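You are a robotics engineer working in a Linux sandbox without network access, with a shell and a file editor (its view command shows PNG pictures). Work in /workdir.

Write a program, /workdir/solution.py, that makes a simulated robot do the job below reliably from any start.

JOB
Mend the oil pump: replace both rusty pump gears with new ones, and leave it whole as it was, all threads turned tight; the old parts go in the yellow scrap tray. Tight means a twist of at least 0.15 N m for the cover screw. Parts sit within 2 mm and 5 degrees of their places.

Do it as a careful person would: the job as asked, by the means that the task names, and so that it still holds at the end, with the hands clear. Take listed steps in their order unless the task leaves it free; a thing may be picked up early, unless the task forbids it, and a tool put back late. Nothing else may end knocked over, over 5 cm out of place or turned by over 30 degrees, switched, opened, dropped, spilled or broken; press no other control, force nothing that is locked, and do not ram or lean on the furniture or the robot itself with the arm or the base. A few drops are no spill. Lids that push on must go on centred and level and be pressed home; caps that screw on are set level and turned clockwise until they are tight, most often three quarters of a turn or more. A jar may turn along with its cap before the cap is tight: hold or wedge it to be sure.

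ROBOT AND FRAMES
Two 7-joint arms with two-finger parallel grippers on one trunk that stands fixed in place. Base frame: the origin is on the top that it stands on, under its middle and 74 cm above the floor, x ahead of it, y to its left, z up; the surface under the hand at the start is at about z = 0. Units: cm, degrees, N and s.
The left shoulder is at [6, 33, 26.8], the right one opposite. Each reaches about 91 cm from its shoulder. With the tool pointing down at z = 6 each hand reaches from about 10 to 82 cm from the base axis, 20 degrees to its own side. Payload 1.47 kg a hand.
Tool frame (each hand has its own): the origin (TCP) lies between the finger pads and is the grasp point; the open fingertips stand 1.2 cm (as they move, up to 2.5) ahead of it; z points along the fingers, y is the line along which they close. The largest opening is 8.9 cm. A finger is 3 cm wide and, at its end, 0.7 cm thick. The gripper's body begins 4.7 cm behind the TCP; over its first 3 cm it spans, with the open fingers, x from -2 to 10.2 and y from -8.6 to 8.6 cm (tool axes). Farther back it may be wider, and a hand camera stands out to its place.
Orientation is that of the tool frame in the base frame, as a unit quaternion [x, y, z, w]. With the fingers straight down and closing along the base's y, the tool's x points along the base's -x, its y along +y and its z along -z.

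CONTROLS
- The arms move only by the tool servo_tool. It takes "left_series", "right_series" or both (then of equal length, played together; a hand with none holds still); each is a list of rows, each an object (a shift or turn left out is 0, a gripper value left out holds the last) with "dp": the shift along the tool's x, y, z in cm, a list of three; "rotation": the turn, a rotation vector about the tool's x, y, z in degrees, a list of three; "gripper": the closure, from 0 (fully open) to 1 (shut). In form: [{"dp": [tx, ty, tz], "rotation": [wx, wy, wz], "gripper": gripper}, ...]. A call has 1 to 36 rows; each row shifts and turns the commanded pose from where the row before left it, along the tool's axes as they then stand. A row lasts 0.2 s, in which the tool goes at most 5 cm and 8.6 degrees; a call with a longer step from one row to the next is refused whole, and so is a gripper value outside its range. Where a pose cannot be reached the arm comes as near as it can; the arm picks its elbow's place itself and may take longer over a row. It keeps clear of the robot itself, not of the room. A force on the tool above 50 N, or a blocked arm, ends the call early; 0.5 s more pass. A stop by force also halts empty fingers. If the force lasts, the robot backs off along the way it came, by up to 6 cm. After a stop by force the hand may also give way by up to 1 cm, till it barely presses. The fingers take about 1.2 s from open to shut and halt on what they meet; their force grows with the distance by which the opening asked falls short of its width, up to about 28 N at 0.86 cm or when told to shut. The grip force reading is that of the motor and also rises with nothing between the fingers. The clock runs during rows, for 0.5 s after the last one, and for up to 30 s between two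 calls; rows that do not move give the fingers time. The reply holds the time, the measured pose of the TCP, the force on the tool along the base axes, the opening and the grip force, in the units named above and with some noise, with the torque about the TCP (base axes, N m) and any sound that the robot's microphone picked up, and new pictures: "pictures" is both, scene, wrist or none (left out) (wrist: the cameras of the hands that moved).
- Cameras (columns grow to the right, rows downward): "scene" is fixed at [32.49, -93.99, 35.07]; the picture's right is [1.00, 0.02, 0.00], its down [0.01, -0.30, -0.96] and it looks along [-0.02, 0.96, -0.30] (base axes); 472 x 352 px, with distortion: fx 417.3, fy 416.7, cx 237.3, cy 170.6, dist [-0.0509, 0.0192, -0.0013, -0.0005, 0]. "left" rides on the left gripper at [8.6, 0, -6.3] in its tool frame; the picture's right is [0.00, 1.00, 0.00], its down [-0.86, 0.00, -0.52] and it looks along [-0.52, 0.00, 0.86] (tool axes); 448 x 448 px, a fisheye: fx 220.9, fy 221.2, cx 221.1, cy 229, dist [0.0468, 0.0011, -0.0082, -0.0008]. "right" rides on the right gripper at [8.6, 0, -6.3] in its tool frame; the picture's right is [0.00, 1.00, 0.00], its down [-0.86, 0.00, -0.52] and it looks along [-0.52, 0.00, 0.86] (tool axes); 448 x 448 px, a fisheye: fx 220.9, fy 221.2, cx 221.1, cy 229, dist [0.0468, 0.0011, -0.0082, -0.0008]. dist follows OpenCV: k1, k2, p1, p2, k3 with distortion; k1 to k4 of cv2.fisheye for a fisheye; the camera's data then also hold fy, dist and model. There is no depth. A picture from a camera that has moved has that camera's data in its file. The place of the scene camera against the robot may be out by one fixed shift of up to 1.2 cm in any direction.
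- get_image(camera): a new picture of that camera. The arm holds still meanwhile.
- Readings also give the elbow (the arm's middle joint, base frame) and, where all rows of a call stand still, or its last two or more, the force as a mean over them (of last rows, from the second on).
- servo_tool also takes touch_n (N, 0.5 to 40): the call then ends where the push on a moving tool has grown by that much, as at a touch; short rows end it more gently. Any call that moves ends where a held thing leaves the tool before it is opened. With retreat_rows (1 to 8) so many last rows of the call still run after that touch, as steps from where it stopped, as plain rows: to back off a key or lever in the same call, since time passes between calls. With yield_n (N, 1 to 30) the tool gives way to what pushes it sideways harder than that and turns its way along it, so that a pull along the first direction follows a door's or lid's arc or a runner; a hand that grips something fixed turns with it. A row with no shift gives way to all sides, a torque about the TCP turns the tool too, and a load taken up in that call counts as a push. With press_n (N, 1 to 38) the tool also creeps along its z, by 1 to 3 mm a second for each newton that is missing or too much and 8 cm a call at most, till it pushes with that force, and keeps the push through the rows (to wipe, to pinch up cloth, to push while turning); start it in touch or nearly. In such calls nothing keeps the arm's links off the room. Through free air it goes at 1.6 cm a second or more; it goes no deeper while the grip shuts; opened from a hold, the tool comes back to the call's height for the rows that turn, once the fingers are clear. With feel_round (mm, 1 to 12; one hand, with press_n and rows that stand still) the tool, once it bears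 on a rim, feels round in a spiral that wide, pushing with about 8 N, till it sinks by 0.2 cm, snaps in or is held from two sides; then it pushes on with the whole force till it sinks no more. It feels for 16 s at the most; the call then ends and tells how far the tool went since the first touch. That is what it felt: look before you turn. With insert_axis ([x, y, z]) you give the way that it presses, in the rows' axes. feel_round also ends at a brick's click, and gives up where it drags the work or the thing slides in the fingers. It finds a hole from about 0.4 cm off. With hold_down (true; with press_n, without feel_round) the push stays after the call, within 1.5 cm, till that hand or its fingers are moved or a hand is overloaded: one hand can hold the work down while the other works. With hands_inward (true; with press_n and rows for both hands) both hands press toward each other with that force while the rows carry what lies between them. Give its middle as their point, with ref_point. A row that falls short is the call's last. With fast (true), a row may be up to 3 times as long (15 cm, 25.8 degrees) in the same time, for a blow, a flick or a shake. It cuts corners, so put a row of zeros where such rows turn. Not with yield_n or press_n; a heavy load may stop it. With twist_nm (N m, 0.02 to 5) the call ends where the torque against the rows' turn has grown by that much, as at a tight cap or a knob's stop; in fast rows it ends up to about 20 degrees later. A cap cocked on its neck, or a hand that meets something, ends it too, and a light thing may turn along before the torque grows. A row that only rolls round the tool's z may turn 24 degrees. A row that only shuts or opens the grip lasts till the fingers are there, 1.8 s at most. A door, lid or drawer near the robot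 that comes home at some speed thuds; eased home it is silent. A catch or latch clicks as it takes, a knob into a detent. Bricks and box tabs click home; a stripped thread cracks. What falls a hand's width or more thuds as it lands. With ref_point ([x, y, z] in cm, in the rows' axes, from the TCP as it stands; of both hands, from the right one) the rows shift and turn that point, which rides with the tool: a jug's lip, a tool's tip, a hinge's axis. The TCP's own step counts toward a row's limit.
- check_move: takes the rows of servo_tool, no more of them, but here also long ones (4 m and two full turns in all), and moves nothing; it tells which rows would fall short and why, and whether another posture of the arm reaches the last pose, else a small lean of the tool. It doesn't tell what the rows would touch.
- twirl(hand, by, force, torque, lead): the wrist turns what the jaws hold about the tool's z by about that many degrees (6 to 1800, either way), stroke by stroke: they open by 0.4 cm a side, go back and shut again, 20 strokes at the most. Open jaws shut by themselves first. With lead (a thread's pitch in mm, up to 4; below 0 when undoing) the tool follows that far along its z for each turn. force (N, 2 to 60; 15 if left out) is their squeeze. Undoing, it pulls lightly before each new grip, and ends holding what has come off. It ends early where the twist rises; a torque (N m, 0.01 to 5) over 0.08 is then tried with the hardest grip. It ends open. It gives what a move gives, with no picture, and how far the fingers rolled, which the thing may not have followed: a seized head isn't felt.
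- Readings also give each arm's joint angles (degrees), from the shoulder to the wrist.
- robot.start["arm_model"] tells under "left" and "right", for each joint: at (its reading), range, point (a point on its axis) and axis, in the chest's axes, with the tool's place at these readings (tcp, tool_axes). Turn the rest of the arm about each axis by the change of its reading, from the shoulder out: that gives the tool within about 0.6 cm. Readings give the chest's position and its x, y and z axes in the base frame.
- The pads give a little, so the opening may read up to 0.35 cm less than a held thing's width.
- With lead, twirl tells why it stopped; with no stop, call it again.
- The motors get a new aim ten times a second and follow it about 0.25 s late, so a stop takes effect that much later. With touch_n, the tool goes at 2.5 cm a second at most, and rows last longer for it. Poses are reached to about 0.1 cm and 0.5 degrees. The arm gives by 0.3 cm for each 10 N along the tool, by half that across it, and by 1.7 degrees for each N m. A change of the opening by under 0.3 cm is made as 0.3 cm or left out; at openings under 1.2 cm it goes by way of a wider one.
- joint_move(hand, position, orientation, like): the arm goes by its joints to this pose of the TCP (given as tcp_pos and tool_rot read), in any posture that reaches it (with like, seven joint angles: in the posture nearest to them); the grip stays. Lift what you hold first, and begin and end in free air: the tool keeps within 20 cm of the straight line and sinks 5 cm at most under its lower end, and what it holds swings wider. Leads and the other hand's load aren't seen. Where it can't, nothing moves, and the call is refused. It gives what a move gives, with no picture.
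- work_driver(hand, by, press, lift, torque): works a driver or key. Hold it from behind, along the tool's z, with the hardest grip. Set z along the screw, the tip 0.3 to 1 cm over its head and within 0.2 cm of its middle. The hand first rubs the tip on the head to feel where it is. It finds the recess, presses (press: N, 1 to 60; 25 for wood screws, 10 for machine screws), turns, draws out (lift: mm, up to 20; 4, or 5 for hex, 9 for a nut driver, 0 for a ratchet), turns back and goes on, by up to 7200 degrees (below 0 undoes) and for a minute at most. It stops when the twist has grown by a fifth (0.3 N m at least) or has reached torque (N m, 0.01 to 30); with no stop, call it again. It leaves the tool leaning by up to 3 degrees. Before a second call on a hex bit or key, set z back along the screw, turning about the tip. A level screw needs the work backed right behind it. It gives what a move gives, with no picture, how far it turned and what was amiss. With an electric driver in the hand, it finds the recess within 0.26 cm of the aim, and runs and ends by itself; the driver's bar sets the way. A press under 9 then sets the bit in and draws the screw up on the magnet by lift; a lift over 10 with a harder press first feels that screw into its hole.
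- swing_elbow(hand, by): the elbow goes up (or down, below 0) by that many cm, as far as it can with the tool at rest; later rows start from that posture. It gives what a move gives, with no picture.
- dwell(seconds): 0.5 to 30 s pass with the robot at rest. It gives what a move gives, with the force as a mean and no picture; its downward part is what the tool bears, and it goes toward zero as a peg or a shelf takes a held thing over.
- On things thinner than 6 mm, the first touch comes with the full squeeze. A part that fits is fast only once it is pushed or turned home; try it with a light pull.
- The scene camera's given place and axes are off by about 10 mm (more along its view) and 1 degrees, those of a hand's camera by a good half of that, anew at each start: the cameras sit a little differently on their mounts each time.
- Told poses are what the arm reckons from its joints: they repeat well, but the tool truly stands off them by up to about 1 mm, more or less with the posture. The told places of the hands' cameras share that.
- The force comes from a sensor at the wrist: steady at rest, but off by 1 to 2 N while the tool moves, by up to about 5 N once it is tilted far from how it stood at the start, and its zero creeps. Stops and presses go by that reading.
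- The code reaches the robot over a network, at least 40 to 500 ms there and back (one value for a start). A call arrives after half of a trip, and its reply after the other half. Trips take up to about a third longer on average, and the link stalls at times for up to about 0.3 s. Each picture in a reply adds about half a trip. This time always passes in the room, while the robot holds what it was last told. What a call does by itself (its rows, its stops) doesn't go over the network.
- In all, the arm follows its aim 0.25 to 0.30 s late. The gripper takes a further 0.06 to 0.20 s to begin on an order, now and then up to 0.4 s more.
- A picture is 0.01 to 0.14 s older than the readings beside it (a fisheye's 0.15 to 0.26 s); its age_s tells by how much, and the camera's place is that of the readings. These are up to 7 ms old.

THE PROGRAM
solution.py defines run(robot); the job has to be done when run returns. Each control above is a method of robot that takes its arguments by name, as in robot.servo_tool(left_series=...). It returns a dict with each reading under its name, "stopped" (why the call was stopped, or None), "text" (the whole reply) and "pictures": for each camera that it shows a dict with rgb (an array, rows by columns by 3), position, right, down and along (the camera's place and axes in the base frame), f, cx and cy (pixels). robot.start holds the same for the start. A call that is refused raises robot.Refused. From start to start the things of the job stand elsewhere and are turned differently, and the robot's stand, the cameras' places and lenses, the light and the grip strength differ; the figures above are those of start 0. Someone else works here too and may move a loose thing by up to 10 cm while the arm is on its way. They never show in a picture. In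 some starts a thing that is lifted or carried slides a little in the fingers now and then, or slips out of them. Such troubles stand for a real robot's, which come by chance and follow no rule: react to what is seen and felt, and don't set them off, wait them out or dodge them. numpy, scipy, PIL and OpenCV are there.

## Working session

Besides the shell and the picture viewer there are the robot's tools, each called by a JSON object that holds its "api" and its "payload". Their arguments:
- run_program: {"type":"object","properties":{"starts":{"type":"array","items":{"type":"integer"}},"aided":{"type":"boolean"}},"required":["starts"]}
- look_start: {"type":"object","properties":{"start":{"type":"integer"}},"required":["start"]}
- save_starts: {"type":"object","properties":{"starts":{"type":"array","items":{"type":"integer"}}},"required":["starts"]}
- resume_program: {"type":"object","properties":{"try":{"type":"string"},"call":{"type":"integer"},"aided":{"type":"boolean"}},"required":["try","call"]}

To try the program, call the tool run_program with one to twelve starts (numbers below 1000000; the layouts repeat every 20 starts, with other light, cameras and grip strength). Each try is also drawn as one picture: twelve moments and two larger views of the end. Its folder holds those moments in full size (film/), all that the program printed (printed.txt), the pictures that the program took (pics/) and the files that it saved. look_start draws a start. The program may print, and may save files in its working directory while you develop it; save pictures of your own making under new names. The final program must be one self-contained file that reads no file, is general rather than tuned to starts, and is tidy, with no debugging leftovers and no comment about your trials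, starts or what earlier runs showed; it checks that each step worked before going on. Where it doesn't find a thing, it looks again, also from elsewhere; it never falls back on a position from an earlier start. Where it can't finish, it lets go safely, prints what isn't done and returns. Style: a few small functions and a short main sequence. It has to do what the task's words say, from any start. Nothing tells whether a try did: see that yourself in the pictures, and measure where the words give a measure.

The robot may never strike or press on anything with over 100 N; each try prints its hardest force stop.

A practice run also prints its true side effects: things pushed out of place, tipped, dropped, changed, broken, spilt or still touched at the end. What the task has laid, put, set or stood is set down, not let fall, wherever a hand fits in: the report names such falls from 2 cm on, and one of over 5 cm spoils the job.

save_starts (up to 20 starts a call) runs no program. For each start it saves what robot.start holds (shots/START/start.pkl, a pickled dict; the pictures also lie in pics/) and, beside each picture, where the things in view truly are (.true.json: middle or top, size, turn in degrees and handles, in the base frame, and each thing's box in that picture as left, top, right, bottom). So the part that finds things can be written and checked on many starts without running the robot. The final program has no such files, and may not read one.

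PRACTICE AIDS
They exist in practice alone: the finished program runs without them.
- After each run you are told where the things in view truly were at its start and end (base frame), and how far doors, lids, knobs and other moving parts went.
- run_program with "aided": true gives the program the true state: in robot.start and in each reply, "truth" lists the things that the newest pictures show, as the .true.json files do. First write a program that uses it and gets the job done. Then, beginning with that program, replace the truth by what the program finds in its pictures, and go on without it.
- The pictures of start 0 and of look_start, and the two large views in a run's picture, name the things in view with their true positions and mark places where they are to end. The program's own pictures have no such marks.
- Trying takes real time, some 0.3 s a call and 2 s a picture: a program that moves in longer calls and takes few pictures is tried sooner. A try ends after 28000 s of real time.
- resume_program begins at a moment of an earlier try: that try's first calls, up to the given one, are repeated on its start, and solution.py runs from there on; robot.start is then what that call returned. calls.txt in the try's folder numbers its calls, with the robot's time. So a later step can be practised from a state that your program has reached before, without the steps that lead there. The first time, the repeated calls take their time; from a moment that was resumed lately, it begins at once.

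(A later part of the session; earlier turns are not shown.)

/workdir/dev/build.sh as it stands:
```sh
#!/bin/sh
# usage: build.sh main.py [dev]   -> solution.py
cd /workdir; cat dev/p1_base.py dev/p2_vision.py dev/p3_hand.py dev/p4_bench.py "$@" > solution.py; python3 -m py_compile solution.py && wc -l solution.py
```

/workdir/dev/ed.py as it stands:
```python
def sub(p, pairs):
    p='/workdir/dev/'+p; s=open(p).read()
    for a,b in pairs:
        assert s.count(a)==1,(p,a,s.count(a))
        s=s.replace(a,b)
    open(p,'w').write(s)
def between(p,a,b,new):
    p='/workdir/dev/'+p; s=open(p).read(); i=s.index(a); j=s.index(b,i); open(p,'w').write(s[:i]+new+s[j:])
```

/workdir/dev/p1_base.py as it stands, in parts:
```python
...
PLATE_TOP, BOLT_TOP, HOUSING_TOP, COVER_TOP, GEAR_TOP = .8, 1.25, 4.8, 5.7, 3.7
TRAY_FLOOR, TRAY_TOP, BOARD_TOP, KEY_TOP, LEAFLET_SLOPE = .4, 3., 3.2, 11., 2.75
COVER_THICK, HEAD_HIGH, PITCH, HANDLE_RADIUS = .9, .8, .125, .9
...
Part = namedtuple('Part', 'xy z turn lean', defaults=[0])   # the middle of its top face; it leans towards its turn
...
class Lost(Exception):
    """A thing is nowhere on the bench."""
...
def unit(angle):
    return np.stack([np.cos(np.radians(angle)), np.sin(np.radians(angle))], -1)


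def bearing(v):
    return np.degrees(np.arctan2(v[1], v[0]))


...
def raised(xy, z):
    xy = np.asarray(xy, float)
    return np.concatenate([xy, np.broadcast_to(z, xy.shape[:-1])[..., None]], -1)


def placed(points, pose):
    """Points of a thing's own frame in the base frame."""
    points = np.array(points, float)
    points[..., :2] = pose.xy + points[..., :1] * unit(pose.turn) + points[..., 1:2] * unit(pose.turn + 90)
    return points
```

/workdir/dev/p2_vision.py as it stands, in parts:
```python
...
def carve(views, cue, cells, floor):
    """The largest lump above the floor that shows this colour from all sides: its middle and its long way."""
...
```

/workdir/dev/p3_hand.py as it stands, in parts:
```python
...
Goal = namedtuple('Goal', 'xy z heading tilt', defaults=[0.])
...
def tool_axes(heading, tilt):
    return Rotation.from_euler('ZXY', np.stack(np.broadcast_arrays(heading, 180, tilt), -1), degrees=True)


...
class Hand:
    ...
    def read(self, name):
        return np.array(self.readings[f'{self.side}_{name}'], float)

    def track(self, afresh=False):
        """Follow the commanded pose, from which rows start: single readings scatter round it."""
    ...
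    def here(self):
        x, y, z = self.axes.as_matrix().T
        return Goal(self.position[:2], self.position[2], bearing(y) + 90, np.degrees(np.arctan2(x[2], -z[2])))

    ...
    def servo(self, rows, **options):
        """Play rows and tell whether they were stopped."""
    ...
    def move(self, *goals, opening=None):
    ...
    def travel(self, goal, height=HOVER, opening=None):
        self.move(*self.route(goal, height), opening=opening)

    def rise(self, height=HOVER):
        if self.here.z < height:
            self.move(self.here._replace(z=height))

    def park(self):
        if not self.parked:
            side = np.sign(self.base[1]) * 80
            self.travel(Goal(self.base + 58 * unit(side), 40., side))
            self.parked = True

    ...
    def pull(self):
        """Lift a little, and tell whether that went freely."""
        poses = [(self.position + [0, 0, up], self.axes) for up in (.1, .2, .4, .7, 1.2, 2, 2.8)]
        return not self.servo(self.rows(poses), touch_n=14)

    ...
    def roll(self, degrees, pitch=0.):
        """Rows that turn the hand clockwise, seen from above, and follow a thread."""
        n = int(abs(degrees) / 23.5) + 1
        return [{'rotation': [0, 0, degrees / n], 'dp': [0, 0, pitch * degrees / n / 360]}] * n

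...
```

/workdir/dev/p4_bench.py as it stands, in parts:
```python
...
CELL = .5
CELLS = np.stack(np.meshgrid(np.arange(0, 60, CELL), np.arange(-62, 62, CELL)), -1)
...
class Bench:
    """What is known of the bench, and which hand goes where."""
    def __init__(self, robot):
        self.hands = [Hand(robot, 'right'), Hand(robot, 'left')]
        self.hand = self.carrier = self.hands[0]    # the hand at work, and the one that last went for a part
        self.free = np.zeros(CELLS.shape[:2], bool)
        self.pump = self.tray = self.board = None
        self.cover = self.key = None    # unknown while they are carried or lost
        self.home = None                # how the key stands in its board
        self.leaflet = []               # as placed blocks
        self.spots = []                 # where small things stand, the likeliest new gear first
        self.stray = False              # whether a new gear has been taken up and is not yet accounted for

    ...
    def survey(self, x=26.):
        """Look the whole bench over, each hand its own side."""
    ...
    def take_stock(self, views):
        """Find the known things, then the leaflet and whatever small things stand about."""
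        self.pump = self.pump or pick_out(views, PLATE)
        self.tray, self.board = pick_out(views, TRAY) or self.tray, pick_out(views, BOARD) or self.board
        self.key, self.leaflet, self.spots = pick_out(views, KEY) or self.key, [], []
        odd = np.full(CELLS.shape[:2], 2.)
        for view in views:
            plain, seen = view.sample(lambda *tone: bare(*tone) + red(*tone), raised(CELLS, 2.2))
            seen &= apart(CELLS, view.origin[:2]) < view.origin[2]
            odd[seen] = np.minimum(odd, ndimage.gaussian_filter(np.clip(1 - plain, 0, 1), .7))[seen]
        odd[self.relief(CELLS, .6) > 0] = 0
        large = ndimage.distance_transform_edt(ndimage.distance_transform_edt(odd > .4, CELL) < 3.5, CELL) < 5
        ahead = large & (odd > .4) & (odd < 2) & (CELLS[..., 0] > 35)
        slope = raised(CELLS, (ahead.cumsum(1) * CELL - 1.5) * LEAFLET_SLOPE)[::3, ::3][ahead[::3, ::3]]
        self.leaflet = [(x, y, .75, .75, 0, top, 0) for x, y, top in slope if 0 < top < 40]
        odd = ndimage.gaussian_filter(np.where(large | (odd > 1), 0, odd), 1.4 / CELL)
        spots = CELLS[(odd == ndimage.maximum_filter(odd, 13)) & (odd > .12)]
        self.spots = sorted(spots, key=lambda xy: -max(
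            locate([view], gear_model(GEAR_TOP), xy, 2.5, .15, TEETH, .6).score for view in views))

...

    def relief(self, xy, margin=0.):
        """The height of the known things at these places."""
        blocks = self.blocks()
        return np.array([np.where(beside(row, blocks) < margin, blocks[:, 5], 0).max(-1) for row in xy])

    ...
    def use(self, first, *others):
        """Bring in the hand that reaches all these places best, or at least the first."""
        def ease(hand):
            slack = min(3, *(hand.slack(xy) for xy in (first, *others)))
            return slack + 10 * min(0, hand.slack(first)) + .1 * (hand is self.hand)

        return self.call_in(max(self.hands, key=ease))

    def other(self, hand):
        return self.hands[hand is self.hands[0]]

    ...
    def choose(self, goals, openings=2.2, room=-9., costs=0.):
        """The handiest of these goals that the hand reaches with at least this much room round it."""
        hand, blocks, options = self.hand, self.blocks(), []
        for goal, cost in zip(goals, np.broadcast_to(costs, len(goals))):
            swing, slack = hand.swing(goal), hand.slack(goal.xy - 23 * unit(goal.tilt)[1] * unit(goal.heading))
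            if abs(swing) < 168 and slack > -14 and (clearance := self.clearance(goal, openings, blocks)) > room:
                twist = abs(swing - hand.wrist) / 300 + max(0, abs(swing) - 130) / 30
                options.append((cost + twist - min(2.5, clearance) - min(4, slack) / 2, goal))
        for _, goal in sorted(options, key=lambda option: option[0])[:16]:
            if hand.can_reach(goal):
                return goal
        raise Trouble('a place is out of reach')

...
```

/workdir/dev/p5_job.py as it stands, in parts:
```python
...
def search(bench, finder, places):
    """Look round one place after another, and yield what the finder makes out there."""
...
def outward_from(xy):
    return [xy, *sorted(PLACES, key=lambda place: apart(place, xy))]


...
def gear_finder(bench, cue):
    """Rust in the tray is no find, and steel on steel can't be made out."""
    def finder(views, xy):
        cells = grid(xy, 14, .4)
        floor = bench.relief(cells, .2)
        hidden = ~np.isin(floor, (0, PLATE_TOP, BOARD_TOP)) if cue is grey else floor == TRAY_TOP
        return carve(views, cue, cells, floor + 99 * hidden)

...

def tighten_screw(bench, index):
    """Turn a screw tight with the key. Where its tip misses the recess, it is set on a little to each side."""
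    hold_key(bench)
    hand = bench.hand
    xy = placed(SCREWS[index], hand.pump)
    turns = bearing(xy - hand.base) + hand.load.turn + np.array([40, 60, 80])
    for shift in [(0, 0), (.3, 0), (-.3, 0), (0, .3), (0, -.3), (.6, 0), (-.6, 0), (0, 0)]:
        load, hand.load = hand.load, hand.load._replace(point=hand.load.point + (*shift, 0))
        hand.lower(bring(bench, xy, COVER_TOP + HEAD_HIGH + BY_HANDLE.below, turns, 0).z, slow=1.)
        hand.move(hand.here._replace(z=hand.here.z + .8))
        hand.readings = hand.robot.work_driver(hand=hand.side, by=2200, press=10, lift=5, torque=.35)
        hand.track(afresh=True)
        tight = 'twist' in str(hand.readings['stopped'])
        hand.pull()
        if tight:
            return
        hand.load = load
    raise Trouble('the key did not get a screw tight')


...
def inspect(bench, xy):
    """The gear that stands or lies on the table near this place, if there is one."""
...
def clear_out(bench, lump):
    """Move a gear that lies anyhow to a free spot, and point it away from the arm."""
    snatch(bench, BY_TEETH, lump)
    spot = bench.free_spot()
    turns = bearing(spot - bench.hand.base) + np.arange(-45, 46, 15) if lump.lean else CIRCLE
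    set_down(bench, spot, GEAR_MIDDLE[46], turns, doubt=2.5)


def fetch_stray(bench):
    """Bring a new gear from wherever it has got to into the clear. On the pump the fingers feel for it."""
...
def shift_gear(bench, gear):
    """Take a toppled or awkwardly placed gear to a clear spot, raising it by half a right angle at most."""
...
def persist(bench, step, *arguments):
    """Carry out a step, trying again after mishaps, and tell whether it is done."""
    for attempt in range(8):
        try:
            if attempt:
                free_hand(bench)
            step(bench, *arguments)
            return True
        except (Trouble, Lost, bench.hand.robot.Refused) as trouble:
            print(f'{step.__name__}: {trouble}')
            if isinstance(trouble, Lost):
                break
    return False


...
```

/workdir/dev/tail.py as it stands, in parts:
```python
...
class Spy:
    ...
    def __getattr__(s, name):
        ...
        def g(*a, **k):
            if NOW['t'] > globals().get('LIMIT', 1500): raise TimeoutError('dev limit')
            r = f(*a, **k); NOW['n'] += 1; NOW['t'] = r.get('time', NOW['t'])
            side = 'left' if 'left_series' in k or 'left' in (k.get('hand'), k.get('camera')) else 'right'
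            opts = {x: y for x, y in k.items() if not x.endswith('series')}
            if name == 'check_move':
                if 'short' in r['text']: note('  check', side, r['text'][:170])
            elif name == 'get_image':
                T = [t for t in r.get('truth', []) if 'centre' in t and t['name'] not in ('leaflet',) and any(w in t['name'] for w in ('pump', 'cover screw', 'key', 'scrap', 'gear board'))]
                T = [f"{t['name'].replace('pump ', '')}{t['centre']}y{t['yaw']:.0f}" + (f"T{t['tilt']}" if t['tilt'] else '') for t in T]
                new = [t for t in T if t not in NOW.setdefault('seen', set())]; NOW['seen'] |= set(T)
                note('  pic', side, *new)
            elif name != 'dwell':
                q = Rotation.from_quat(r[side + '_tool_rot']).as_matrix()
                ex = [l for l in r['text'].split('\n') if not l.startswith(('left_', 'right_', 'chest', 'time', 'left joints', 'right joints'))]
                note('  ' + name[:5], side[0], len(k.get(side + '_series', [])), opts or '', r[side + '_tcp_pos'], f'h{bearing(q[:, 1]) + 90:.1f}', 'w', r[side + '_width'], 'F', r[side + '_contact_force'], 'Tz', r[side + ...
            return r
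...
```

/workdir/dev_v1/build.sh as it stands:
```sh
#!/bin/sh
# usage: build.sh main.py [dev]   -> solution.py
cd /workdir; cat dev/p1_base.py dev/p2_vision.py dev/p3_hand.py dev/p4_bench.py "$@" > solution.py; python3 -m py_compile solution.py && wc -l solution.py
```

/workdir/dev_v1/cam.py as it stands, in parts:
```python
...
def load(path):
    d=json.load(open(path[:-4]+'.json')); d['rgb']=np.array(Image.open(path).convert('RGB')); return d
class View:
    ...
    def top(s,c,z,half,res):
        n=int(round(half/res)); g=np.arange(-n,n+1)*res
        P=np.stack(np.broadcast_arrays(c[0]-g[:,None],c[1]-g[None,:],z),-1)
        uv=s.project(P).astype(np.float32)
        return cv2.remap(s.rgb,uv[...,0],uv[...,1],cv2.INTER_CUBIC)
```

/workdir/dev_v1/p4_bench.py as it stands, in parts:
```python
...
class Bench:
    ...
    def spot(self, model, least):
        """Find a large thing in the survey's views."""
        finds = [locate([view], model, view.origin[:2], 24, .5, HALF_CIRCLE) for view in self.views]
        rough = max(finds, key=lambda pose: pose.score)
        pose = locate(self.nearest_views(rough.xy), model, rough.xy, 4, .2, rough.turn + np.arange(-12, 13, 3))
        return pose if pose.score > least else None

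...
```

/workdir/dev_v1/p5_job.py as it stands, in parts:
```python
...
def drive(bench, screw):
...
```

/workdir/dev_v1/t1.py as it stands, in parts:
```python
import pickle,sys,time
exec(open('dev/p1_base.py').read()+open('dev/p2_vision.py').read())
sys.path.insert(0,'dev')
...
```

View /workdir/runs/028_start17/film.png

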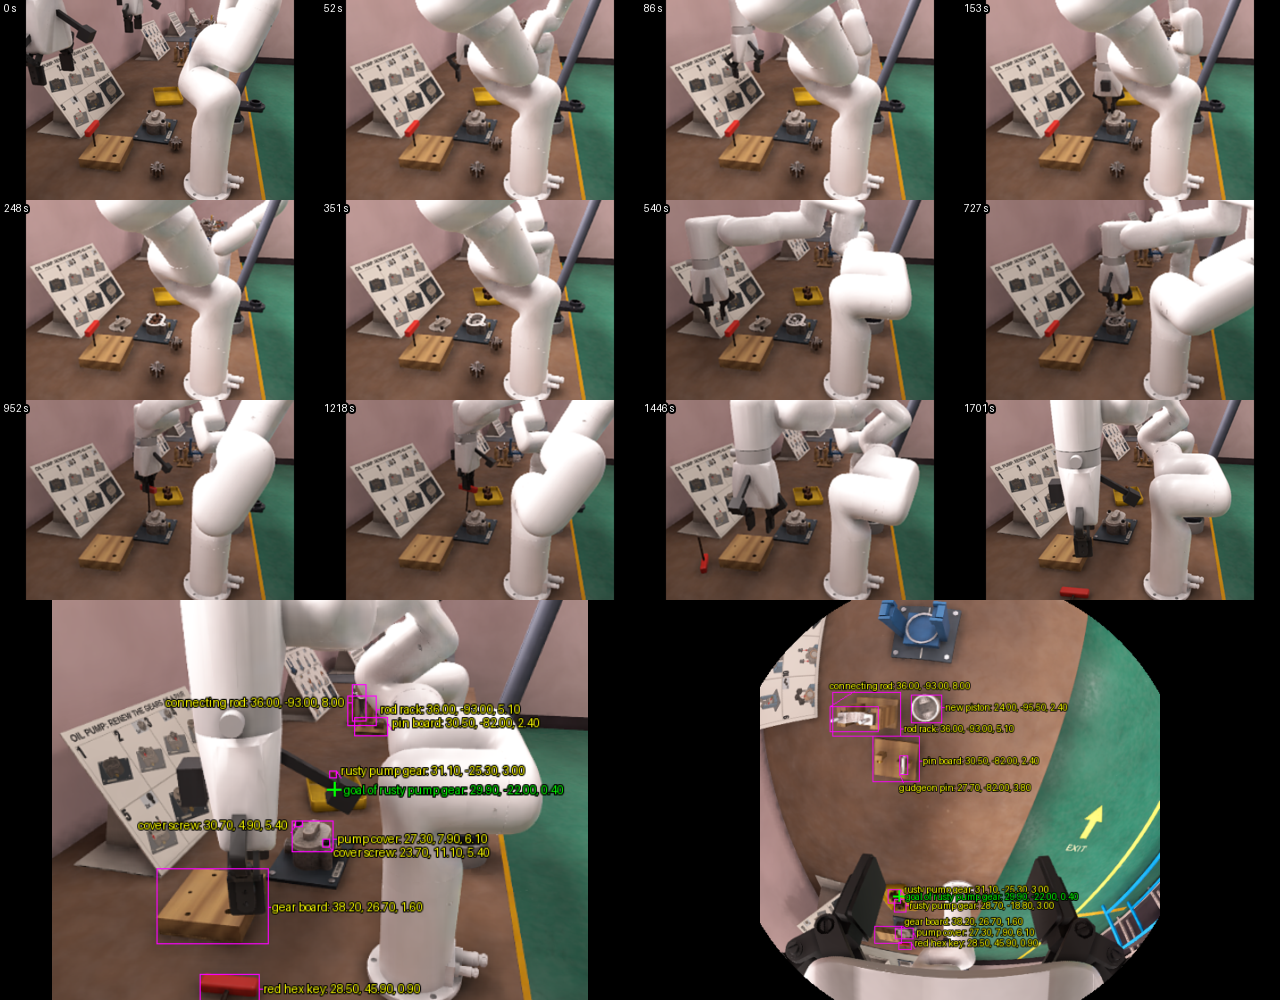

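```bash
cd /workdir && NL=1 W=300 dev/lg 028_start17 "> tighten_screw 0" 0 22 1; grep -n "J7" runs/028_start17/log.txt | grep " servo l " | awk 'NR%9==0' | sed -e 's/  */ /g' -e 's/{[^}]*}//' | awk '{ $1=""; print }' | sed -e 's/ w .* J7/ J7/' | cut -c1-70 | head -40; ls runs/028_start17; head -c 600 runs/028_start17/calls.txt
```

```text
#455 > tighten_screw 0
#455 > hold_key 
#455 > refind M(11.0,red) P([42.22 27.07],3.63,0.96) 26
#459 pic left new gear[27.2, 6.2, 3.7]y145 cover[27.3, 7.9, 6.1]y-90 cover screw[23.7, 11.1, 5.4]y118 cover screw[30.7, 4.9, 5.4]y110
#459 < refind P([42.43 27.07],4.86,0.96)
#468 > take BY_HANDLE P([42.44 27.1 ],11.00,5.02,0) G([42.44 27.1 ],11.40,-84.98,0.00)
#470 l 7 t3 [42.50,27.06,11.35] h-84.9 w 3.60 F [0.60,-0.80,0.20] Tz -0.01 
#472 l 7 t14 [42.45,27.05,14.16] h-84.9 w 1.80 F [0.80,-1.00,-0.30] Tz -0.01 
#475 l 14 t3 [30.91,4.92,17.47] h-8.3 w 1.80 F [0.50,-0.80,0.60] Tz 0.00 STOP11 the force on the t
#477 work_ l 0 {'hand': 'left', 'by': 2200, 'press': 10, 'lift': 5, 'torque': 0.35} [30.84,4.93,17.01] h153.4 w 1.80 F [-0.30,-0.60,0.30] Tz 0.14 turned: 0.0 / stopped: the bit has found no recess
#478 l 7 t14 [30.76,4.95,17.04] h153.1 w 1.80 F [-0.80,-0.70,0.30] Tz 0.14 STOP5 the force on the t
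#481 l 14 t3 [30.59,4.99,18.62] h-8.9 w 1.80 F [0.20,-0.80,0.70] Tz -0.01 STOP3 the force on the t
#483 work_ l 0 {'hand': 'left', 'by': 2200, 'press': 10, 'lift': 5, 'torque': 0.35} [30.49,4.91,18.60] h154.3 w 1.80 F [-0.10,-0.90,1.00] Tz -0.01 turned: -1.0 / stopped: the bit has found no recess
#484 l 7 t14 [30.51,4.94,21.40] h154.5 w 1.80 F [0.20,-0.90,-0.20] Tz -0.01 
#487 l 14 t3 [31.20,4.96,18.59] h-8.6 w 1.80 F [0.20,-0.90,0.60] Tz -0.01 STOP3 the force on the t
#489 work_ l 0 {'hand': 'left', 'by': 2200, 'press': 10, 'lift': 5, 'torque': 0.35} [31.57,4.86,16.92] h185.5 w 1.80 F [0.20,-0.90,-0.70] Tz -0.01 turned: 144.0 / stopped: the bit has slid off the head
#490 l 7 t14 [31.55,4.84,19.69] h185.5 w 1.80 F [0.20,-1.00,-0.60] Tz 0.00 
#493 l 14 t3 [30.86,5.26,18.57] h-8.5 w 1.80 F [0.10,-1.10,0.20] Tz -0.01 STOP3 the force on the t
#495 work_ l 0 {'hand': 'left', 'by': 2200, 'press': 10, 'lift': 5, 'torque': 0.35} [30.84,5.56,18.33] h186.5 w 1.80 F [0.30,-1.00,-0.40] Tz 0.00 turned: 267.0
#496 l 7 t14 [30.78,5.61,21.16] h186.5 w 1.80 F [0.30,-1.00,-0.60] Tz -0.01 
#499 l 14 t3 [30.88,4.76,18.50] h-8.4 w 1.80 F [0.50,-0.90,0.90] Tz 0.00 STOP3 the force on the t
#501 work_ l 0 {'hand': 'left', 'by': 2200, 'press': 10, 'lift': 5, 'torque': 0.35} [30.70,5.01,18.24] h168.1 w 1.84 F [0.40,-0.90,-0.40] Tz 0.00 turned: 92.0
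#502 l 7 t14 [30.68,5.02,21.03] h168.1 w 1.84 F [0.20,-0.90,-0.40] Tz -0.01 
 376.9 #198 servo l 7 [26.00,8.13,22.09] h-14.9 J7 32.80
 424.7 #225 servo l 7 [20.12,32.47,9.38] h-2.1 J7 35.10
 458.2 #242 servo l 1 [41.41,-6.50,6.18] h60.0 J7 73.80
 489.4 #256 servo l 14 [23.78,13.37,14.47] h-45.2 J7 -41.30
 540.2 #305 servo l 25 [47.97,26.69,14.50] h120.3 J7 79.80
 595.4 #336 servo l 4 [25.91,21.95,23.92] h269.7 J7 -109.90
 661.7 #367 servo l 11 [27.36,6.24,13.77] h201.3 J7 -81.60
 692.0 #389 servo l 3 [47.55,6.45,15.99] h265.2 J7 -77.70
 731.1 #411 servo l 30 [27.27,8.04,9.49] h90.0 J7 89.70 stopped in row
 753.4 #420 servo l 13 [30.83,4.93,8.34] h91.8 J7 92.00
 779.6 #429 servo l 13 [30.84,4.98,8.33] h91.6 J7 91.60
 805.4 #438 servo l 1 [23.74,11.14,8.26] h89.4 J7 90.10
 830.9 #447 servo l 1 [23.75,11.09,8.21] h89.1 J7 86.80
 858.4 #457 servo l 8 [44.13,20.29,25.97] h105.1 J7 82.50
 888.7 #476 servo l 1 [30.89,4.96,18.27] h-8.3 J7 0.90
 #490 servo l 7 [31.55,4.84,19.69] h185.5 J7 -153.50
 #504 servo l 23 [30.25,5.04,19.64] h-8.5 J7 -7.00
 #516 servo l 32 [42.24,27.80,14.97] h-84.9 J7 -99.30 stopped in row 4
 #527 servo l 1 [41.55,47.62,11.53] h-60.0 J7 -92.70
 #555 servo l 22 [30.99,34.25,21.93] h-56.5 J7 -86.50
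 #597 servo l 13 [49.08,34.97,10.85] h30.1 J7 0.20
 #614 servo l 4 [38.67,32.74,21.95] h51.1 J7 22.30
 #639 servo l 31 [44.94,44.38,19.33] h88.7 J7 16.30
 #664 servo l 8 [28.02,39.74,21.97] h76.4 J7 -3.40
 #697 servo l 4 [43.06,35.68,21.96] h-43.7 J7 -102.30
 #724 servo l 7 [44.93,42.45,5.00] h89.4 J7 22.90
 #747 servo l 4 [26.88,47.04,22.05] h108.2 J7 45.00
calls.txt
film
film.png
log.txt
pics
printed.txt
solution.py
state.pkl
1 7.3 s servo_tool
2 15.0 s servo_tool
3 16.3 s dwell
4 16.6 s get_image
5 18.4 s servo_tool
6 19.6 s dwell
7 19.9 s get_image
8 22.5 s servo_tool
9 23.8 s dwell
10 24.1 s get_image
11 30.2 s servo_tool
12 35.5 s servo_tool
13 36.8 s dwell
14 37.1 s get_image
15 39.1 s servo_tool
16 40.4 s dwell
17 40.6 s get_image
18 42.6 s servo_tool
19 43.9 s dwell
20 44.1 s get_image
21 47.0 s check_move
22 52.5 s servo_tool
23 53.7 s dwell
24 54.0 s get_image
25 54.5 s check_move
26 56.1 s servo_tool
27 57.3 s dwell
28 57.6 s get_image
29 58.1 s check_move
30 60.8 s servo_tool
31 62.1 s dwell
32 62.4 s ge
```

```bash
cd /workdir && python3 -c "
import pickle
s=pickle.load(open('shots/17/start.pkl','rb'))
for k in ('left','right'):
    m=s['arm_model'][k]; print(k, {a:b for a,b in m.items()})
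print(s['left_joint angles'], s['right_joint angles'])
"; for i in 0 1 2 3 4 5 6 7; do python3 -c "
import pickle
s=pickle.load(open('shots/$i/start.pkl','rb'))
print(s['left_joint angles'], s['right_joint angles'], s['left_tcp_pos'], s['right_tcp_pos'])"; done
```

```text
left {'at': [-34.76, -26.25, 15.64, 124.26, 6.8, 81.2, 158.26], 'range': [[-175.0, 175.0], [-116.0, 118.0], [-175.0, 175.0], [-3.0, 181.0], [-175.0, 175.0], [-95.0, 178.0], [-175.0, 175.0]], 'point': [[6.0, 33.0, 0.0], [6.0, 33.0, 0.0], [-4.64, 25.61, 26.28], [-0.11, 27.04, 28.52], [32.77, 39.13, 30.88], [32.77, 39.13, 30.88], [39.82, 41.97, 21.19]], 'axis': [[0.0, 0.0, -1.0], [-0.5701, 0.8216, 0.0], [0.3633, 0.2521, -0.8969], [-0.3504, 0.929, 0.1192], [-0.918, -0.3659, 0.1529], [-0.3699, 0.9291, 0.0023], [0.0008, -0.0021, 1.0]], 'slides': [False, False, False, False, False, False, False], 'tcp': [39.81, 42.0, 6.21], 'tool_axes': [[-1.0, 0.0006, 0.0008], [0.0006, 1.0, 0.0021], [-0.0008, 0.0021, -1.0]]}
right {'at': [35.79, -8.81, 4.18, 104.3, 0.63, 84.55, -140.16], 'range': [[-175.0, 175.0], [-116.0, 118.0], [-175.0, 175.0], [-3.0, 181.0], [-175.0, 175.0], [-95.0, 178.0], [-175.0, 175.0]], 'point': [[6.0, -33.0, 0.0], [6.0, -33.0, 0.0], [2.36, -35.63, 28.96], [6.33, -32.29, 29.76], [33.02, -9.89, 34.19], [33.02, -9.89, 34.19], [38.84, -5.03, 24.48]], 'axis': [[0.0, 0.0, 1.0], [-0.5849, 0.8111, 0.0], [-0.1243, -0.0896, 0.9882], [-0.6418, 0.7668, -0.0112], [0.764, 0.638, -0.096], [-0.641, 0.7676, -0.0002], [-0.0007, -0.0008, -1.0]], 'slides': [False, False, False, False, False, False, False], 'tcp': [38.83, -5.04, 9.5], 'tool_axes': [[-1.0, -0.0005, 0.0007], [-0.0005, 1.0, -0.0008], [-0.0007, -0.0008, -1.0]]}
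[-34.8, -26.2, 15.6, 124.3, 6.8, 81.2, 158.3] [35.8, -8.8, 4.2, 104.3, 0.6, 84.5, -140.2]
[27.5, 8.1, 12.0, 102.5, -1.8, 69.6, -140.1] [-69.5, -18.9, 43.1, 119.0, 13.3, 75.4, 148.6] [46.28, 0.8, 25.7] [44.68, -46.93, 29.79]
[-37.5, -20.1, 20.1, 119.2, 6.9, 79.9, 160.2] [28.5, 5.1, 8.9, 102.9, -0.8, 72.1, -142.4] [43.19, 41.83, 32.86] [46.22, -2.64, 27.68]
[-51.7, -20.9, 20.5, 121.9, 7.3, 78.0, 146.1] [46.0, 5.4, 3.9, 93.2, -0.4, 81.5, -130.1] [39.71, 50.3, 31.58] [38.77, 5.53, 33.35]
[-53.2, -27.5, 39.1, 125.6, 17.4, 77.0, 158.6] [15.3, 15.2, 23.3, 81.6, -6.0, 84.4, -141.6] [43.22, 36.52, 29.49] [51.08, -1.97, 33.47]
[25.6, 5.0, 11.9, 103.7, -1.1, 71.3, -142.2] [-59.0, -9.8, 41.5, 113.5, 6.7, 73.9, 160.2] [46.2, 2.78, 27.24] [48.89, -43.84, 29.59]
[15.9, 12.9, 22.3, 83.5, -4.9, 84.5, -141.8] [-58.5, -27.0, 42.0, 126.6, 18.4, 74.9, 155.3] [50.08, 2.28, 34.06] [43.55, -38.39, 28.15]
[48.3, 8.0, 2.9, 86.1, -0.4, 85.9, -128.8] [-54.2, -43.9, 26.3, 127.3, 17.9, 93.3, 146.6] [38.52, -7.04, 35.69] [33.8, -38.78, 35.81]
[48.4, 8.1, 3.2, 88.9, -0.5, 82.9, -128.4] [-54.7, -40.3, 30.3, 124.7, 19.1, 91.4, 149.8] [38.43, -7.54, 33.9] [36.49, -37.61, 35.61]
```

```bash
cd /workdir && for r in 028_start1 028_start2 028_start11 028_start18 025_start9 025_start16; do echo == $r; grep -E "cover screw|work_" runs/$r/log.txt | tail -5 | sed -e 's/  */ /g' -e "s/{[^}]*}//" | grep -oE "cover screw\[[^]]*\]y[-0-9]*|work_.*" | cut -c1-170 | tr '\n' '|'; echo; done
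```

```text
== 028_start1
cover screw[33.0, 5.0, 1.1]y148|cover screw[40.1, -1.1, 1.1]y132|cover screw[18.7, 16.1, 5.4]y133|cover screw[25.7, 9.9, 5.4]y118|work_ l 0  [25.64,9.91,16.99] h-15.5 w 1.80 F [0.10,0.20,-0.20] Tz 0.02 J7 24.10 turned: 4.0 / stopped: the twist has grown|work_ l 0  [18.65,16.17,16.99] h-60.9 w 1.80 F [-0.20,-0.20,-0.30] Tz 0.02 J7 -13.60 turned: 4.0 / stopped: the twist has grown|cover screw[18.7, 16.1, 5.4]y122|cover screw[25.7, 9.9, 5.4]y109|
== 028_start2
cover screw[32.6, 13.5, 1.1]y119|cover screw[35.5, 4.6, 1.1]y113|cover screw[23.7, 31.1, 5.4]y132|cover screw[30.7, 24.9, 5.4]y126|work_ l 0  [30.65,24.85,17.01] h113.8 w 1.82 F [-1.20,0.30,-0.40] Tz 0.02 J7 109.80 turned: 3.0 / stopped: the twist has grown|work_ l 0  [23.63,31.08,17.00] h56.9 w 1.82 F [-1.10,0.30,0.60] Tz 0.01 J7 56.60 turned: 3.0 / stopped: the twist has grown|cover screw[23.7, 31.1, 5.4]y120|cover screw[30.7, 24.9, 5.4]y119|
== 028_start11
cover screw[31.9, 2.1, 1.1]y166|cover screw[40.3, -2.1, 1.1]y158|cover screw[18.7, -8.9, 5.4]y135|cover screw[25.7, -15.1, 5.4]y127|work_ r 0  [25.61,-15.20,16.98] h53.7 w 1.79 F [0.20,0.30,1.00] Tz 0.01 J7 -6.40 turned: 19.0 / stopped: the twist has grown|work_ r 0  [18.63,-8.94,16.98] h61.3 w 1.79 F [0.40,0.00,0.30] Tz 0.00 J7 -0.40 turned: 4.0 / stopped: the twist has grown|cover screw[18.7, -8.9, 5.4]y124|cover screw[25.7, -15.1, 5.4]y116|
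== 028_start18
cover screw[7.7, -9.2, 1.1]y-166|cover screw[17.1, -8.7, 1.1]y-155|cover screw[23.7, -8.9, 5.4]y133|cover screw[30.7, -15.1, 5.4]y141|work_ r 0  [30.61,-15.10,17.01] h66.6 w 1.81 F [0.10,0.40,-0.20] Tz 0.01 J7 -20.10 turned: 4.0 / stopped: the twist has grown|work_ r 0  [23.67,-9.01,16.97] h59.3 w 1.81 F [-0.10,0.50,-0.40] Tz 0.01 J7 -2.50 turned: 4.0 / stopped: the twist has grown|cover screw[23.7, -8.9, 5.4]y124|cover screw[30.7, -15.1, 5.4]y130|
== 025_start9
cover screw[39.5, 11.9, 1.1]y118|cover screw[44.7, 4.0, 1.1]y110|cover screw[23.7, 11.1, 5.4]y120|cover screw[30.7, 4.9, 5.4]y109|work_ l 0  [30.69,5.01,16.98] h-25.1 w 1.80 F [0.40,-0.40,0.60] Tz 0.03 J7 19.90 turned: 19.0 / stopped: the twist has grown|work_ l 0  [23.69,11.14,16.97] h-74.5 w 1.80 F [0.20,-0.30,1.10] Tz 0.04 J7 -24.70 turned: 49.0 / stopped: the twist has grown|cover screw[23.7, 11.1, 5.4]y110|cover screw[30.7, 4.9, 5.4]y98|
== 025_start16
cover screw[39.5, -13.1, 1.1]y129|cover screw[44.6, -20.9, 1.1]y135|cover screw[23.7, -13.9, 5.4]y122|cover screw[30.7, -20.1, 5.4]y104|work_ r 0  [30.64,-19.98,17.01] h29.8 w 1.80 F [0.20,0.00,0.70] Tz 0.02 J7 3.70 turned: 4.0 / stopped: the twist has grown|work_ r 0  [23.67,-14.01,17.00] h48.2 w 1.80 F [0.00,0.50,-0.10] Tz 0.01 J7 -1.30 turned: 4.0 / stopped: the twist has grown|cover screw[23.7, -13.9, 5.4]y113|cover screw[30.7, -20.1, 5.4]y94|
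```

```bash
cd /workdir && sed -i "s/'J7', r\[side + '_joint angles'\]\[6\]/'J7', r[side + '_joint angles'][6], 'Q', np.round(r[side + '_joint angles'][:6]).astype(int)/" dev/tail.py && sed -i "s/s\/ J7 \[-0-9.\]\*\/\//s\/ J7 [-0-9.]* Q [^]]*]\/\//" dev/lg && grep -n J7 dev/lg && cat > dev/m_post.py <<'EOF'
def run(robot):
    bench = Bench(robot)
    for hand in bench.hands[::-1]:
        bench.other(hand).park()
        s = np.sign(hand.base[1])
        def q(tag): print(hand.side[0], tag, np.round(hand.read('joint angles')).astype(int), 'elbow', hand.read('elbow'))
        def go(r, az, z, swing, tilt=0):
            try: hand.travel(Goal(hand.base + r * unit(az), z, az + swing, tilt), 16)
            except Trouble as e: print(e)
        def reset(az):
            hand.readings = robot.joint_move(hand=hand.side, position=[*(hand.base + 36 * unit(az)), 34], orientation=tool_axes(az, 0).as_quat().tolist(), like=[-s * az, -10, 0, 100, 0, 90, 0])
            hand.track(afresh=True); q('reset'); print(hand.readings['time'], hand.here)
        go(30, -s * 40, 16, 0); q('a')
        go(20, 0, 16, 0); q('b')
        go(14.5, 0, 14, 0, -12); q('c')
        go(50, -s * 40, 16, 100); q('d')
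        go(30, -s * 40, 16, 0); q('e')
        hand.readings = robot.swing_elbow(hand=hand.side, by=30); q('swing')
        go(14.5, 0, 14, 0, -12); q('c')
        go(50, -s * 40, 16, 100); q('d')
        go(30, -s * 40, 25, 0); q('e')
        print(hand.readings['time']); reset(-s * 40)
EOF
dev/build.sh dev/p5_job.py dev/m_post.py dev/tail.py
```

```text
6:sed -e 's/ stopped in row \([0-9]*\) ([a-z]* hand): \(.\{18\}\).*/ STOP\1 \2/' -e "s/{'touch_n': \([0-9]*\)}/t\1/" -e 's/ J7 [-0-9.]* Q [^]]*]//' -e 's/servo //' -e 's/  */ /g' /workdir/runs/$1/log.txt | grep -v "$X" | grep -m ${5:-1} -B $3 -A $4 -- "$2" | cut -c1-${W:-170} | sed 's/^ *[0-9.]* //'
1400 solution.py
```

{"api": "run_program", "payload": {"starts": [17], "aided": true}}

```text
start 17: the program ran to its end; ended at 72 s after 22 calls; force stops 0; side effects: none; picture: runs/029_start17/film.png
truly, at the start (base frame, cm): new pump gear middle [17.4, 18.6, 2.6], turned 122.0 degrees; new pump gear middle [20.0, 32.4, 2.6], turned -124.0 degrees; pump cover middle [27.2, 8.0, 6.1], turned -90.0 degrees; cover screw middle [23.7, 11.1, 5.4], turned -90.0 degrees; cover screw middle [30.7, 4.9, 5.4], turned -90.0 degrees; yellow scrap tray top [29.9, -22.0, 0.4], turned -69.0 degrees; red hex key middle [42.4, 27.0, 5.7], turned -85.0 degrees; gear board middle [38.2, 26.6, 1.6], turned -85.0 degrees; leaflet middle [62.0, -0.7, 13.3], turned -90.0 degrees; yellow scrap tray middle [29.9, -22.0, 1.5], turned -69.0 degrees
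truly, at the end (base frame, cm): new pump gear middle [17.4, 18.6, 2.6], turned 122.0 degrees; new pump gear middle [20.0, 32.4, 2.6], turned -124.0 degrees; pump cover middle [27.2, 8.0, 6.1], turned -90.0 degrees; cover screw middle [23.7, 11.1, 5.4], turned -90.0 degrees; cover screw middle [30.7, 4.9, 5.4], turned -90.0 degrees; yellow scrap tray top [29.9, -22.0, 0.4], turned -69.0 degrees; yellow scrap tray middle [29.9, -22.0, 1.5], turned -69.0 degrees; leaflet middle [62.0, -0.7, 13.3], turned -90.0 degrees
l a [ 33 -29   7 156   4  54  -3] elbow [-2.6 37.8 54.9]
l b [  6 -59  -7 171  -6  68   5] elbow [-16.21  36.1   46.39]
l c [  6 -59  -7 172  -5  78   5] elbow [-16.11  36.    46.5 ]
l d [ 16  11  26 116  -6  54 105] elbow [15.41 27.99 54.6 ]
l e [ 25 -30  15 156  10  54  -8] elbow [-3.89 36.09 54.67]
l swing [ 25 -30  15 156   9  54  -8] elbow [-3.89 36.09 54.67]
l c [  1 -58  -1 172  -1  78   0] elbow [-16.2   33.51  46.59]
l d [  8  12  34 116  -8  54 106] elbow [15.89 28.71 54.5 ]
l e [ 20 -37  17 144  10  71 -10] elbow [-7.19 36.1  53.31]
35.4
l reset [ 40 -23   0 121   0  82   0] elbow [ 0.99 37.1  55.91]
36.9 Goal(xy=array([33.66,  9.86]), z=np.float64(34.0), heading=np.float64(-39.985456785644914), tilt=np.float64(-0.3229655280461568))
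r a [ 24 -30  16 156  10  54  -8] elbow [ -4.11 -35.8   54.71]
r b [ -1 -59   1 171   1  68  -1] elbow [-16.4  -32.49  46.49]
r c [ -1 -58   1 173   1  78  -1] elbow [-16.3  -32.5   46.61]
r d [ 34  10   7 116  -2  54 -99] elbow [ 14.32 -26.71  54.69]
r e [ 28 -30  12 156   7  53  -6] elbow [ -3.39 -36.8   54.8 ]
r swing [ 28 -30  12 156   7  53  -6] elbow [ -3.32 -36.8   54.82]
r c [  3 -58  -4 172  -3  78   2] elbow [-16.1  -34.71  46.61]
r d [  40   10    0  116    0   54 -100] elbow [ 13.89 -26.4   54.7 ]
r e [ 34 -35   5 144   3  71  -3] elbow [ -4.7  -39.5   53.81]
70.5
r reset [ 40 -23   0 121   0  82   0] elbow [  0.99 -37.21  55.8 ]
72.0 Goal(xy=array([33.65, -9.85]), z=np.float64(34.02), heading=np.float64(39.985824757143185), tilt=np.float64(0.03916825535425395))
t 72.0 calls 22
```

```bash
cd /workdir && cat > /tmp/e.py <<'EOF'
exec(open('dev/ed.py').read())
sub('dev/p3_hand.py', [
("""    def park(self):
        if not self.parked:
""", """    def unfold(self):
        \"\"\"The elbow wanders off to the side in time, till the joints run out; this brings it back on top.\"\"\"
        if abs(self.read('joint angles')[2]) > 45 and not self.load:
            self.rise(25)
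            out = np.clip(bearing(self.here.xy - self.base), -60, 60)
            self.readings = self.robot.joint_move(
                hand=self.side, position=[*(self.base + 34 * unit(out)), 36], orientation=list(tool_axes(out, 0).as_quat()),
                like=[-self.wrist_sense * out, -20, 0, 120, 0, 80, 0])
            self.track(afresh=True)

    def park(self):
        if not self.parked:
            self.unfold()
""")])
sub('dev/p4_bench.py', [
("""        hand, blocks, options = self.hand, self.blocks(), []
""", """        hand, blocks, options = self.hand, self.blocks(), []
        hand.unfold()
"""),
("""        ahead = large & (odd > .4) & (odd < 2) & (CELLS[..., 0] > 35)
        slope = raised(CELLS, (ahead.cumsum(1) * CELL - 1.5) * LEAFLET_SLOPE)[::3, ::3][ahead[::3, ::3]]
        self.leaflet = [(x, y, .75, .75, 0, top, 0) for x, y, top in slope if 0 < top < 40]
""", """        ahead = np.maximum.accumulate(large & (odd > .4) & (CELLS[..., 0] > np.where(odd < 2, 35, 50)), 1)
        slope = raised(CELLS, np.minimum(ahead.cumsum(1) * CELL * LEAFLET_SLOPE, LEAFLET_TOP))[::5, ::5]
        self.leaflet = [(x + 9, y, 10, 1.25, 0, top, 0) for x, y, top in slope[ahead[::5, ::5]]]
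"""),
("        self.leaflet = []               # as placed blocks", "        self.leaflet = []               # as placed blocks; they also fill the unseen far side")])
sub('dev/p1_base.py', [("TRAY_FLOOR, TRAY_TOP, BOARD_TOP, KEY_TOP, LEAFLET_SLOPE = .4, 3., 3.2, 11., 2.75",
 "TRAY_FLOOR, TRAY_TOP, BOARD_TOP, KEY_TOP, LEAFLET_TOP, LEAFLET_SLOPE = .4, 3., 3.2, 11., 27., 2.75")])
sub('dev/p5_job.py', [
("""    \"\"\"Rust in the tray is no find, and steel on steel can't be made out.\"\"\"""", """    \"\"\"Rust in the tray is no find, nor are the leaflet's pictures, and steel on steel can't be made out.\"\"\""""),
("""        return carve(views, cue, cells, floor + 99 * hidden)""", """        return carve(views, cue, cells, floor + 99 * (hidden | (bench.relief(cells, 3, bench.leaflet) > 0)))"""),
("""def tighten_screw(bench, index):""", """def drive(hand):
    \"\"\"Work the key on the head that it touches, and tell whether the screw has come tight.\"\"\"
    hand.move(hand.here._replace(z=hand.here.z + .8))
    hand.readings = hand.robot.work_driver(hand=hand.side, by=2200, press=10, lift=5, torque=.35)
    hand.track(afresh=True)
    if 'twist' in str(hand.readings['stopped']):
        return True
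    tight = hand.servo([{'rotation': [0, 0, 2]}] * 20, twist_nm=.2)
    hand.servo(hand.roll(-3))
    return tight


def tighten_screw(bench, index):"""),
("""        hand.move(hand.here._replace(z=hand.here.z + .8))
        hand.readings = hand.robot.work_driver(hand=hand.side, by=2200, press=10, lift=5, torque=.35)
        hand.track(afresh=True)
        tight = 'twist' in str(hand.readings['stopped'])
        hand.pull()
""", """        tight = drive(hand)
        hand.pull()
"""),
("    for attempt in range(8):\n        try:\n            if attempt:", "    for attempt in range(12):\n        try:\n            if attempt:"),
])
sub('dev/p4_bench.py', [
("""    def relief(self, xy, margin=0.):
        \"\"\"The height of the known things at these places.\"\"\"
        blocks = self.blocks()
""", """    def relief(self, xy, margin=0., blocks=None):
        \"\"\"The height of the known things at a grid of places.\"\"\"
        blocks = np.array(blocks) if blocks else self.blocks()
""")])
EOF
python3 /tmp/e.py; grep -n "wrist_sense" dev/p3_hand.py; python3 -c "
import pickle,numpy as np
s=pickle.load(open('shots/17/start.pkl','rb'))
for k in ('left','right'):
    m=s['arm_model'][k]; print(k,-np.sign(np.dot(m['axis'][6], m['tool_axes'][2])), m['axis'][0])"; cat dev/off.py
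```

```text
38:        self.wrist_sense = -np.sign(np.dot(model['axis'][6], model['tool_axes'][2]))
70:        return self.swing(self.here, self.wrist_sense * self.read('joint angles')[6])
left 1.0 [0.0, 0.0, -1.0]
right -1.0 [0.0, 0.0, 1.0]
import pickle,sys,time,glob,json
exec(''.join(open(f'/workdir/dev/{f}.py').read() for f in('p1_base','p2_vision','p3_hand','p4_bench','p5_job')))
sys.path.insert(0,'/workdir/dev')
from mont import mont
from cam import load as loadpic
np.set_printoptions(precision=2,suppress=True,linewidth=150)
ALLT=pickle.load(open('/workdir/dev/allT.pkl','rb'))
def overlay(view,model,pose,half=None,size=300,draw=True):
    half=half or model.radius*1.3; step=2*half/size
    uv=view.project(raised(grid(pose.xy,half,step),model.level)).astype(np.float32)
    im=cv2.remap(view.picture['rgb'],uv[...,0],uv[...,1],cv2.INTER_CUBIC); n=im.shape[0]//2
    if draw=='paint': im=np.repeat(np.uint8(np.clip(paint(view,model,pose,n,step)*150+80,0,255))[...,None],3,2)
    elif draw=='cue': im=np.repeat(np.uint8(np.clip(view.sample(model.cue,raised(grid(pose.xy,half,step),model.level))[0]*150+80,0,255))[...,None],3,2)
    elif draw:
      for c,s in (model.faces(view,pose) if callable(model.faces) else model.faces):
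        cells=(view.cast(placed(c,pose),model.level)-pose.xy)/step+n
        cv2.polylines(im,[np.int32(cells*16)],True,(0,255,0),1,cv2.LINE_AA,4)
    return np.ascontiguousarray(im.transpose(1,0,2)[::-1,::-1])
def undump(x):
    if isinstance(x,list) and len(x)==3 and isinstance(x[0],str) and x[0]=='View' or isinstance(x,tuple) and len(x)==3 and isinstance(x[0],str) and x[0]=='View': return View(x[1],x[2])
    if isinstance(x,dict): return {k:undump(v) for k,v in x.items()}
    if isinstance(x,list): return [undump(v) for v in x]
    return x
def state(run): return undump(pickle.load(open(f'/workdir/runs/{run}/state.pkl','rb')))
def P(p): return f'({p.xy[0]:.2f},{p.xy[1]:.2f}) {p.turn:.1f} s{p.score:.2f}'Traceback (most recent call last):
  File "/tmp/e.py", line 2, in <module>
    sub('dev/p3_hand.py', [
    ~~~^^^^^^^^^^^^^^^^^^^^
    ("""    def park(self):
    ^^^^^^^^^^^^^^^^^^^^^^^
    ...<13 lines>...
                self.unfold()
                ^^^^^^^^^^^^^
    """)])
    ^^^^^^
  File "<string>", line 2, in sub
FileNotFoundError: [Errno 2] No such file or directory: '/workdir/dev/dev/p3_hand.py'
```

```bash
cd /workdir && sed -i "s#sub('dev/#sub('#" /tmp/e.py && python3 /tmp/e.py && cat > /tmp/e2.py <<'EOF'
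exec(open('dev/ed.py').read())
between('p5_job.py', 'def fetch_stray(bench):', 'def shift_gear(bench, gear):', '''def feel_for_gear(bench):
    """A gear that has fallen on the pump's housing can't be made out, so the fingers try there."""
    hand = bench.use(bench.pump.xy)
    for y in (1.75, -1.75, 3.8, -3.8):
        with suppress(Miss):
            return clear_out(bench, Part(placed((0, y), hand.pump), 6., 0))


def strays(bench):
    """Where a dropped new gear may be, likeliest first; one that lies badly is moved to a free spot."""
    finder = gear_finder(bench, grey)
    for place in outward_from(bench.carrier.trail):
        for lump in search(bench, finder, place):
            if not bench.relief([lump.xy[None]], 3.2).any():
                yield lump.xy
            clear_out(bench, lump)
        if bench.stray and place is bench.carrier.trail:
            feel_for_gear(bench)
        if not bench.stray:
            return


def find_gear(bench):
    for attempt in range(3):
        for xy in chain(strays(bench) if bench.stray else [], drain(bench.spots)):
            with suppress(Trouble):
                gear = inspect(bench, xy)
                if gear:
                    return gear
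        bench.survey(26. + 6 * attempt)
        bench.stray = attempt == 1
    raise Lost('no new gear was found')


''')
EOF
cat dev/ed.py
```

```text
def sub(p, pairs):
    p='/workdir/dev/'+p; s=open(p).read()
    for a,b in pairs:
        assert s.count(a)==1,(p,a,s.count(a))
        s=s.replace(a,b)
    open(p,'w').write(s)
def between(p,a,b,new):
    p='/workdir/dev/'+p; s=open(p).read(); i=s.index(a); j=s.index(b,i); open(p,'w').write(s[:i]+new+s[j:])
```

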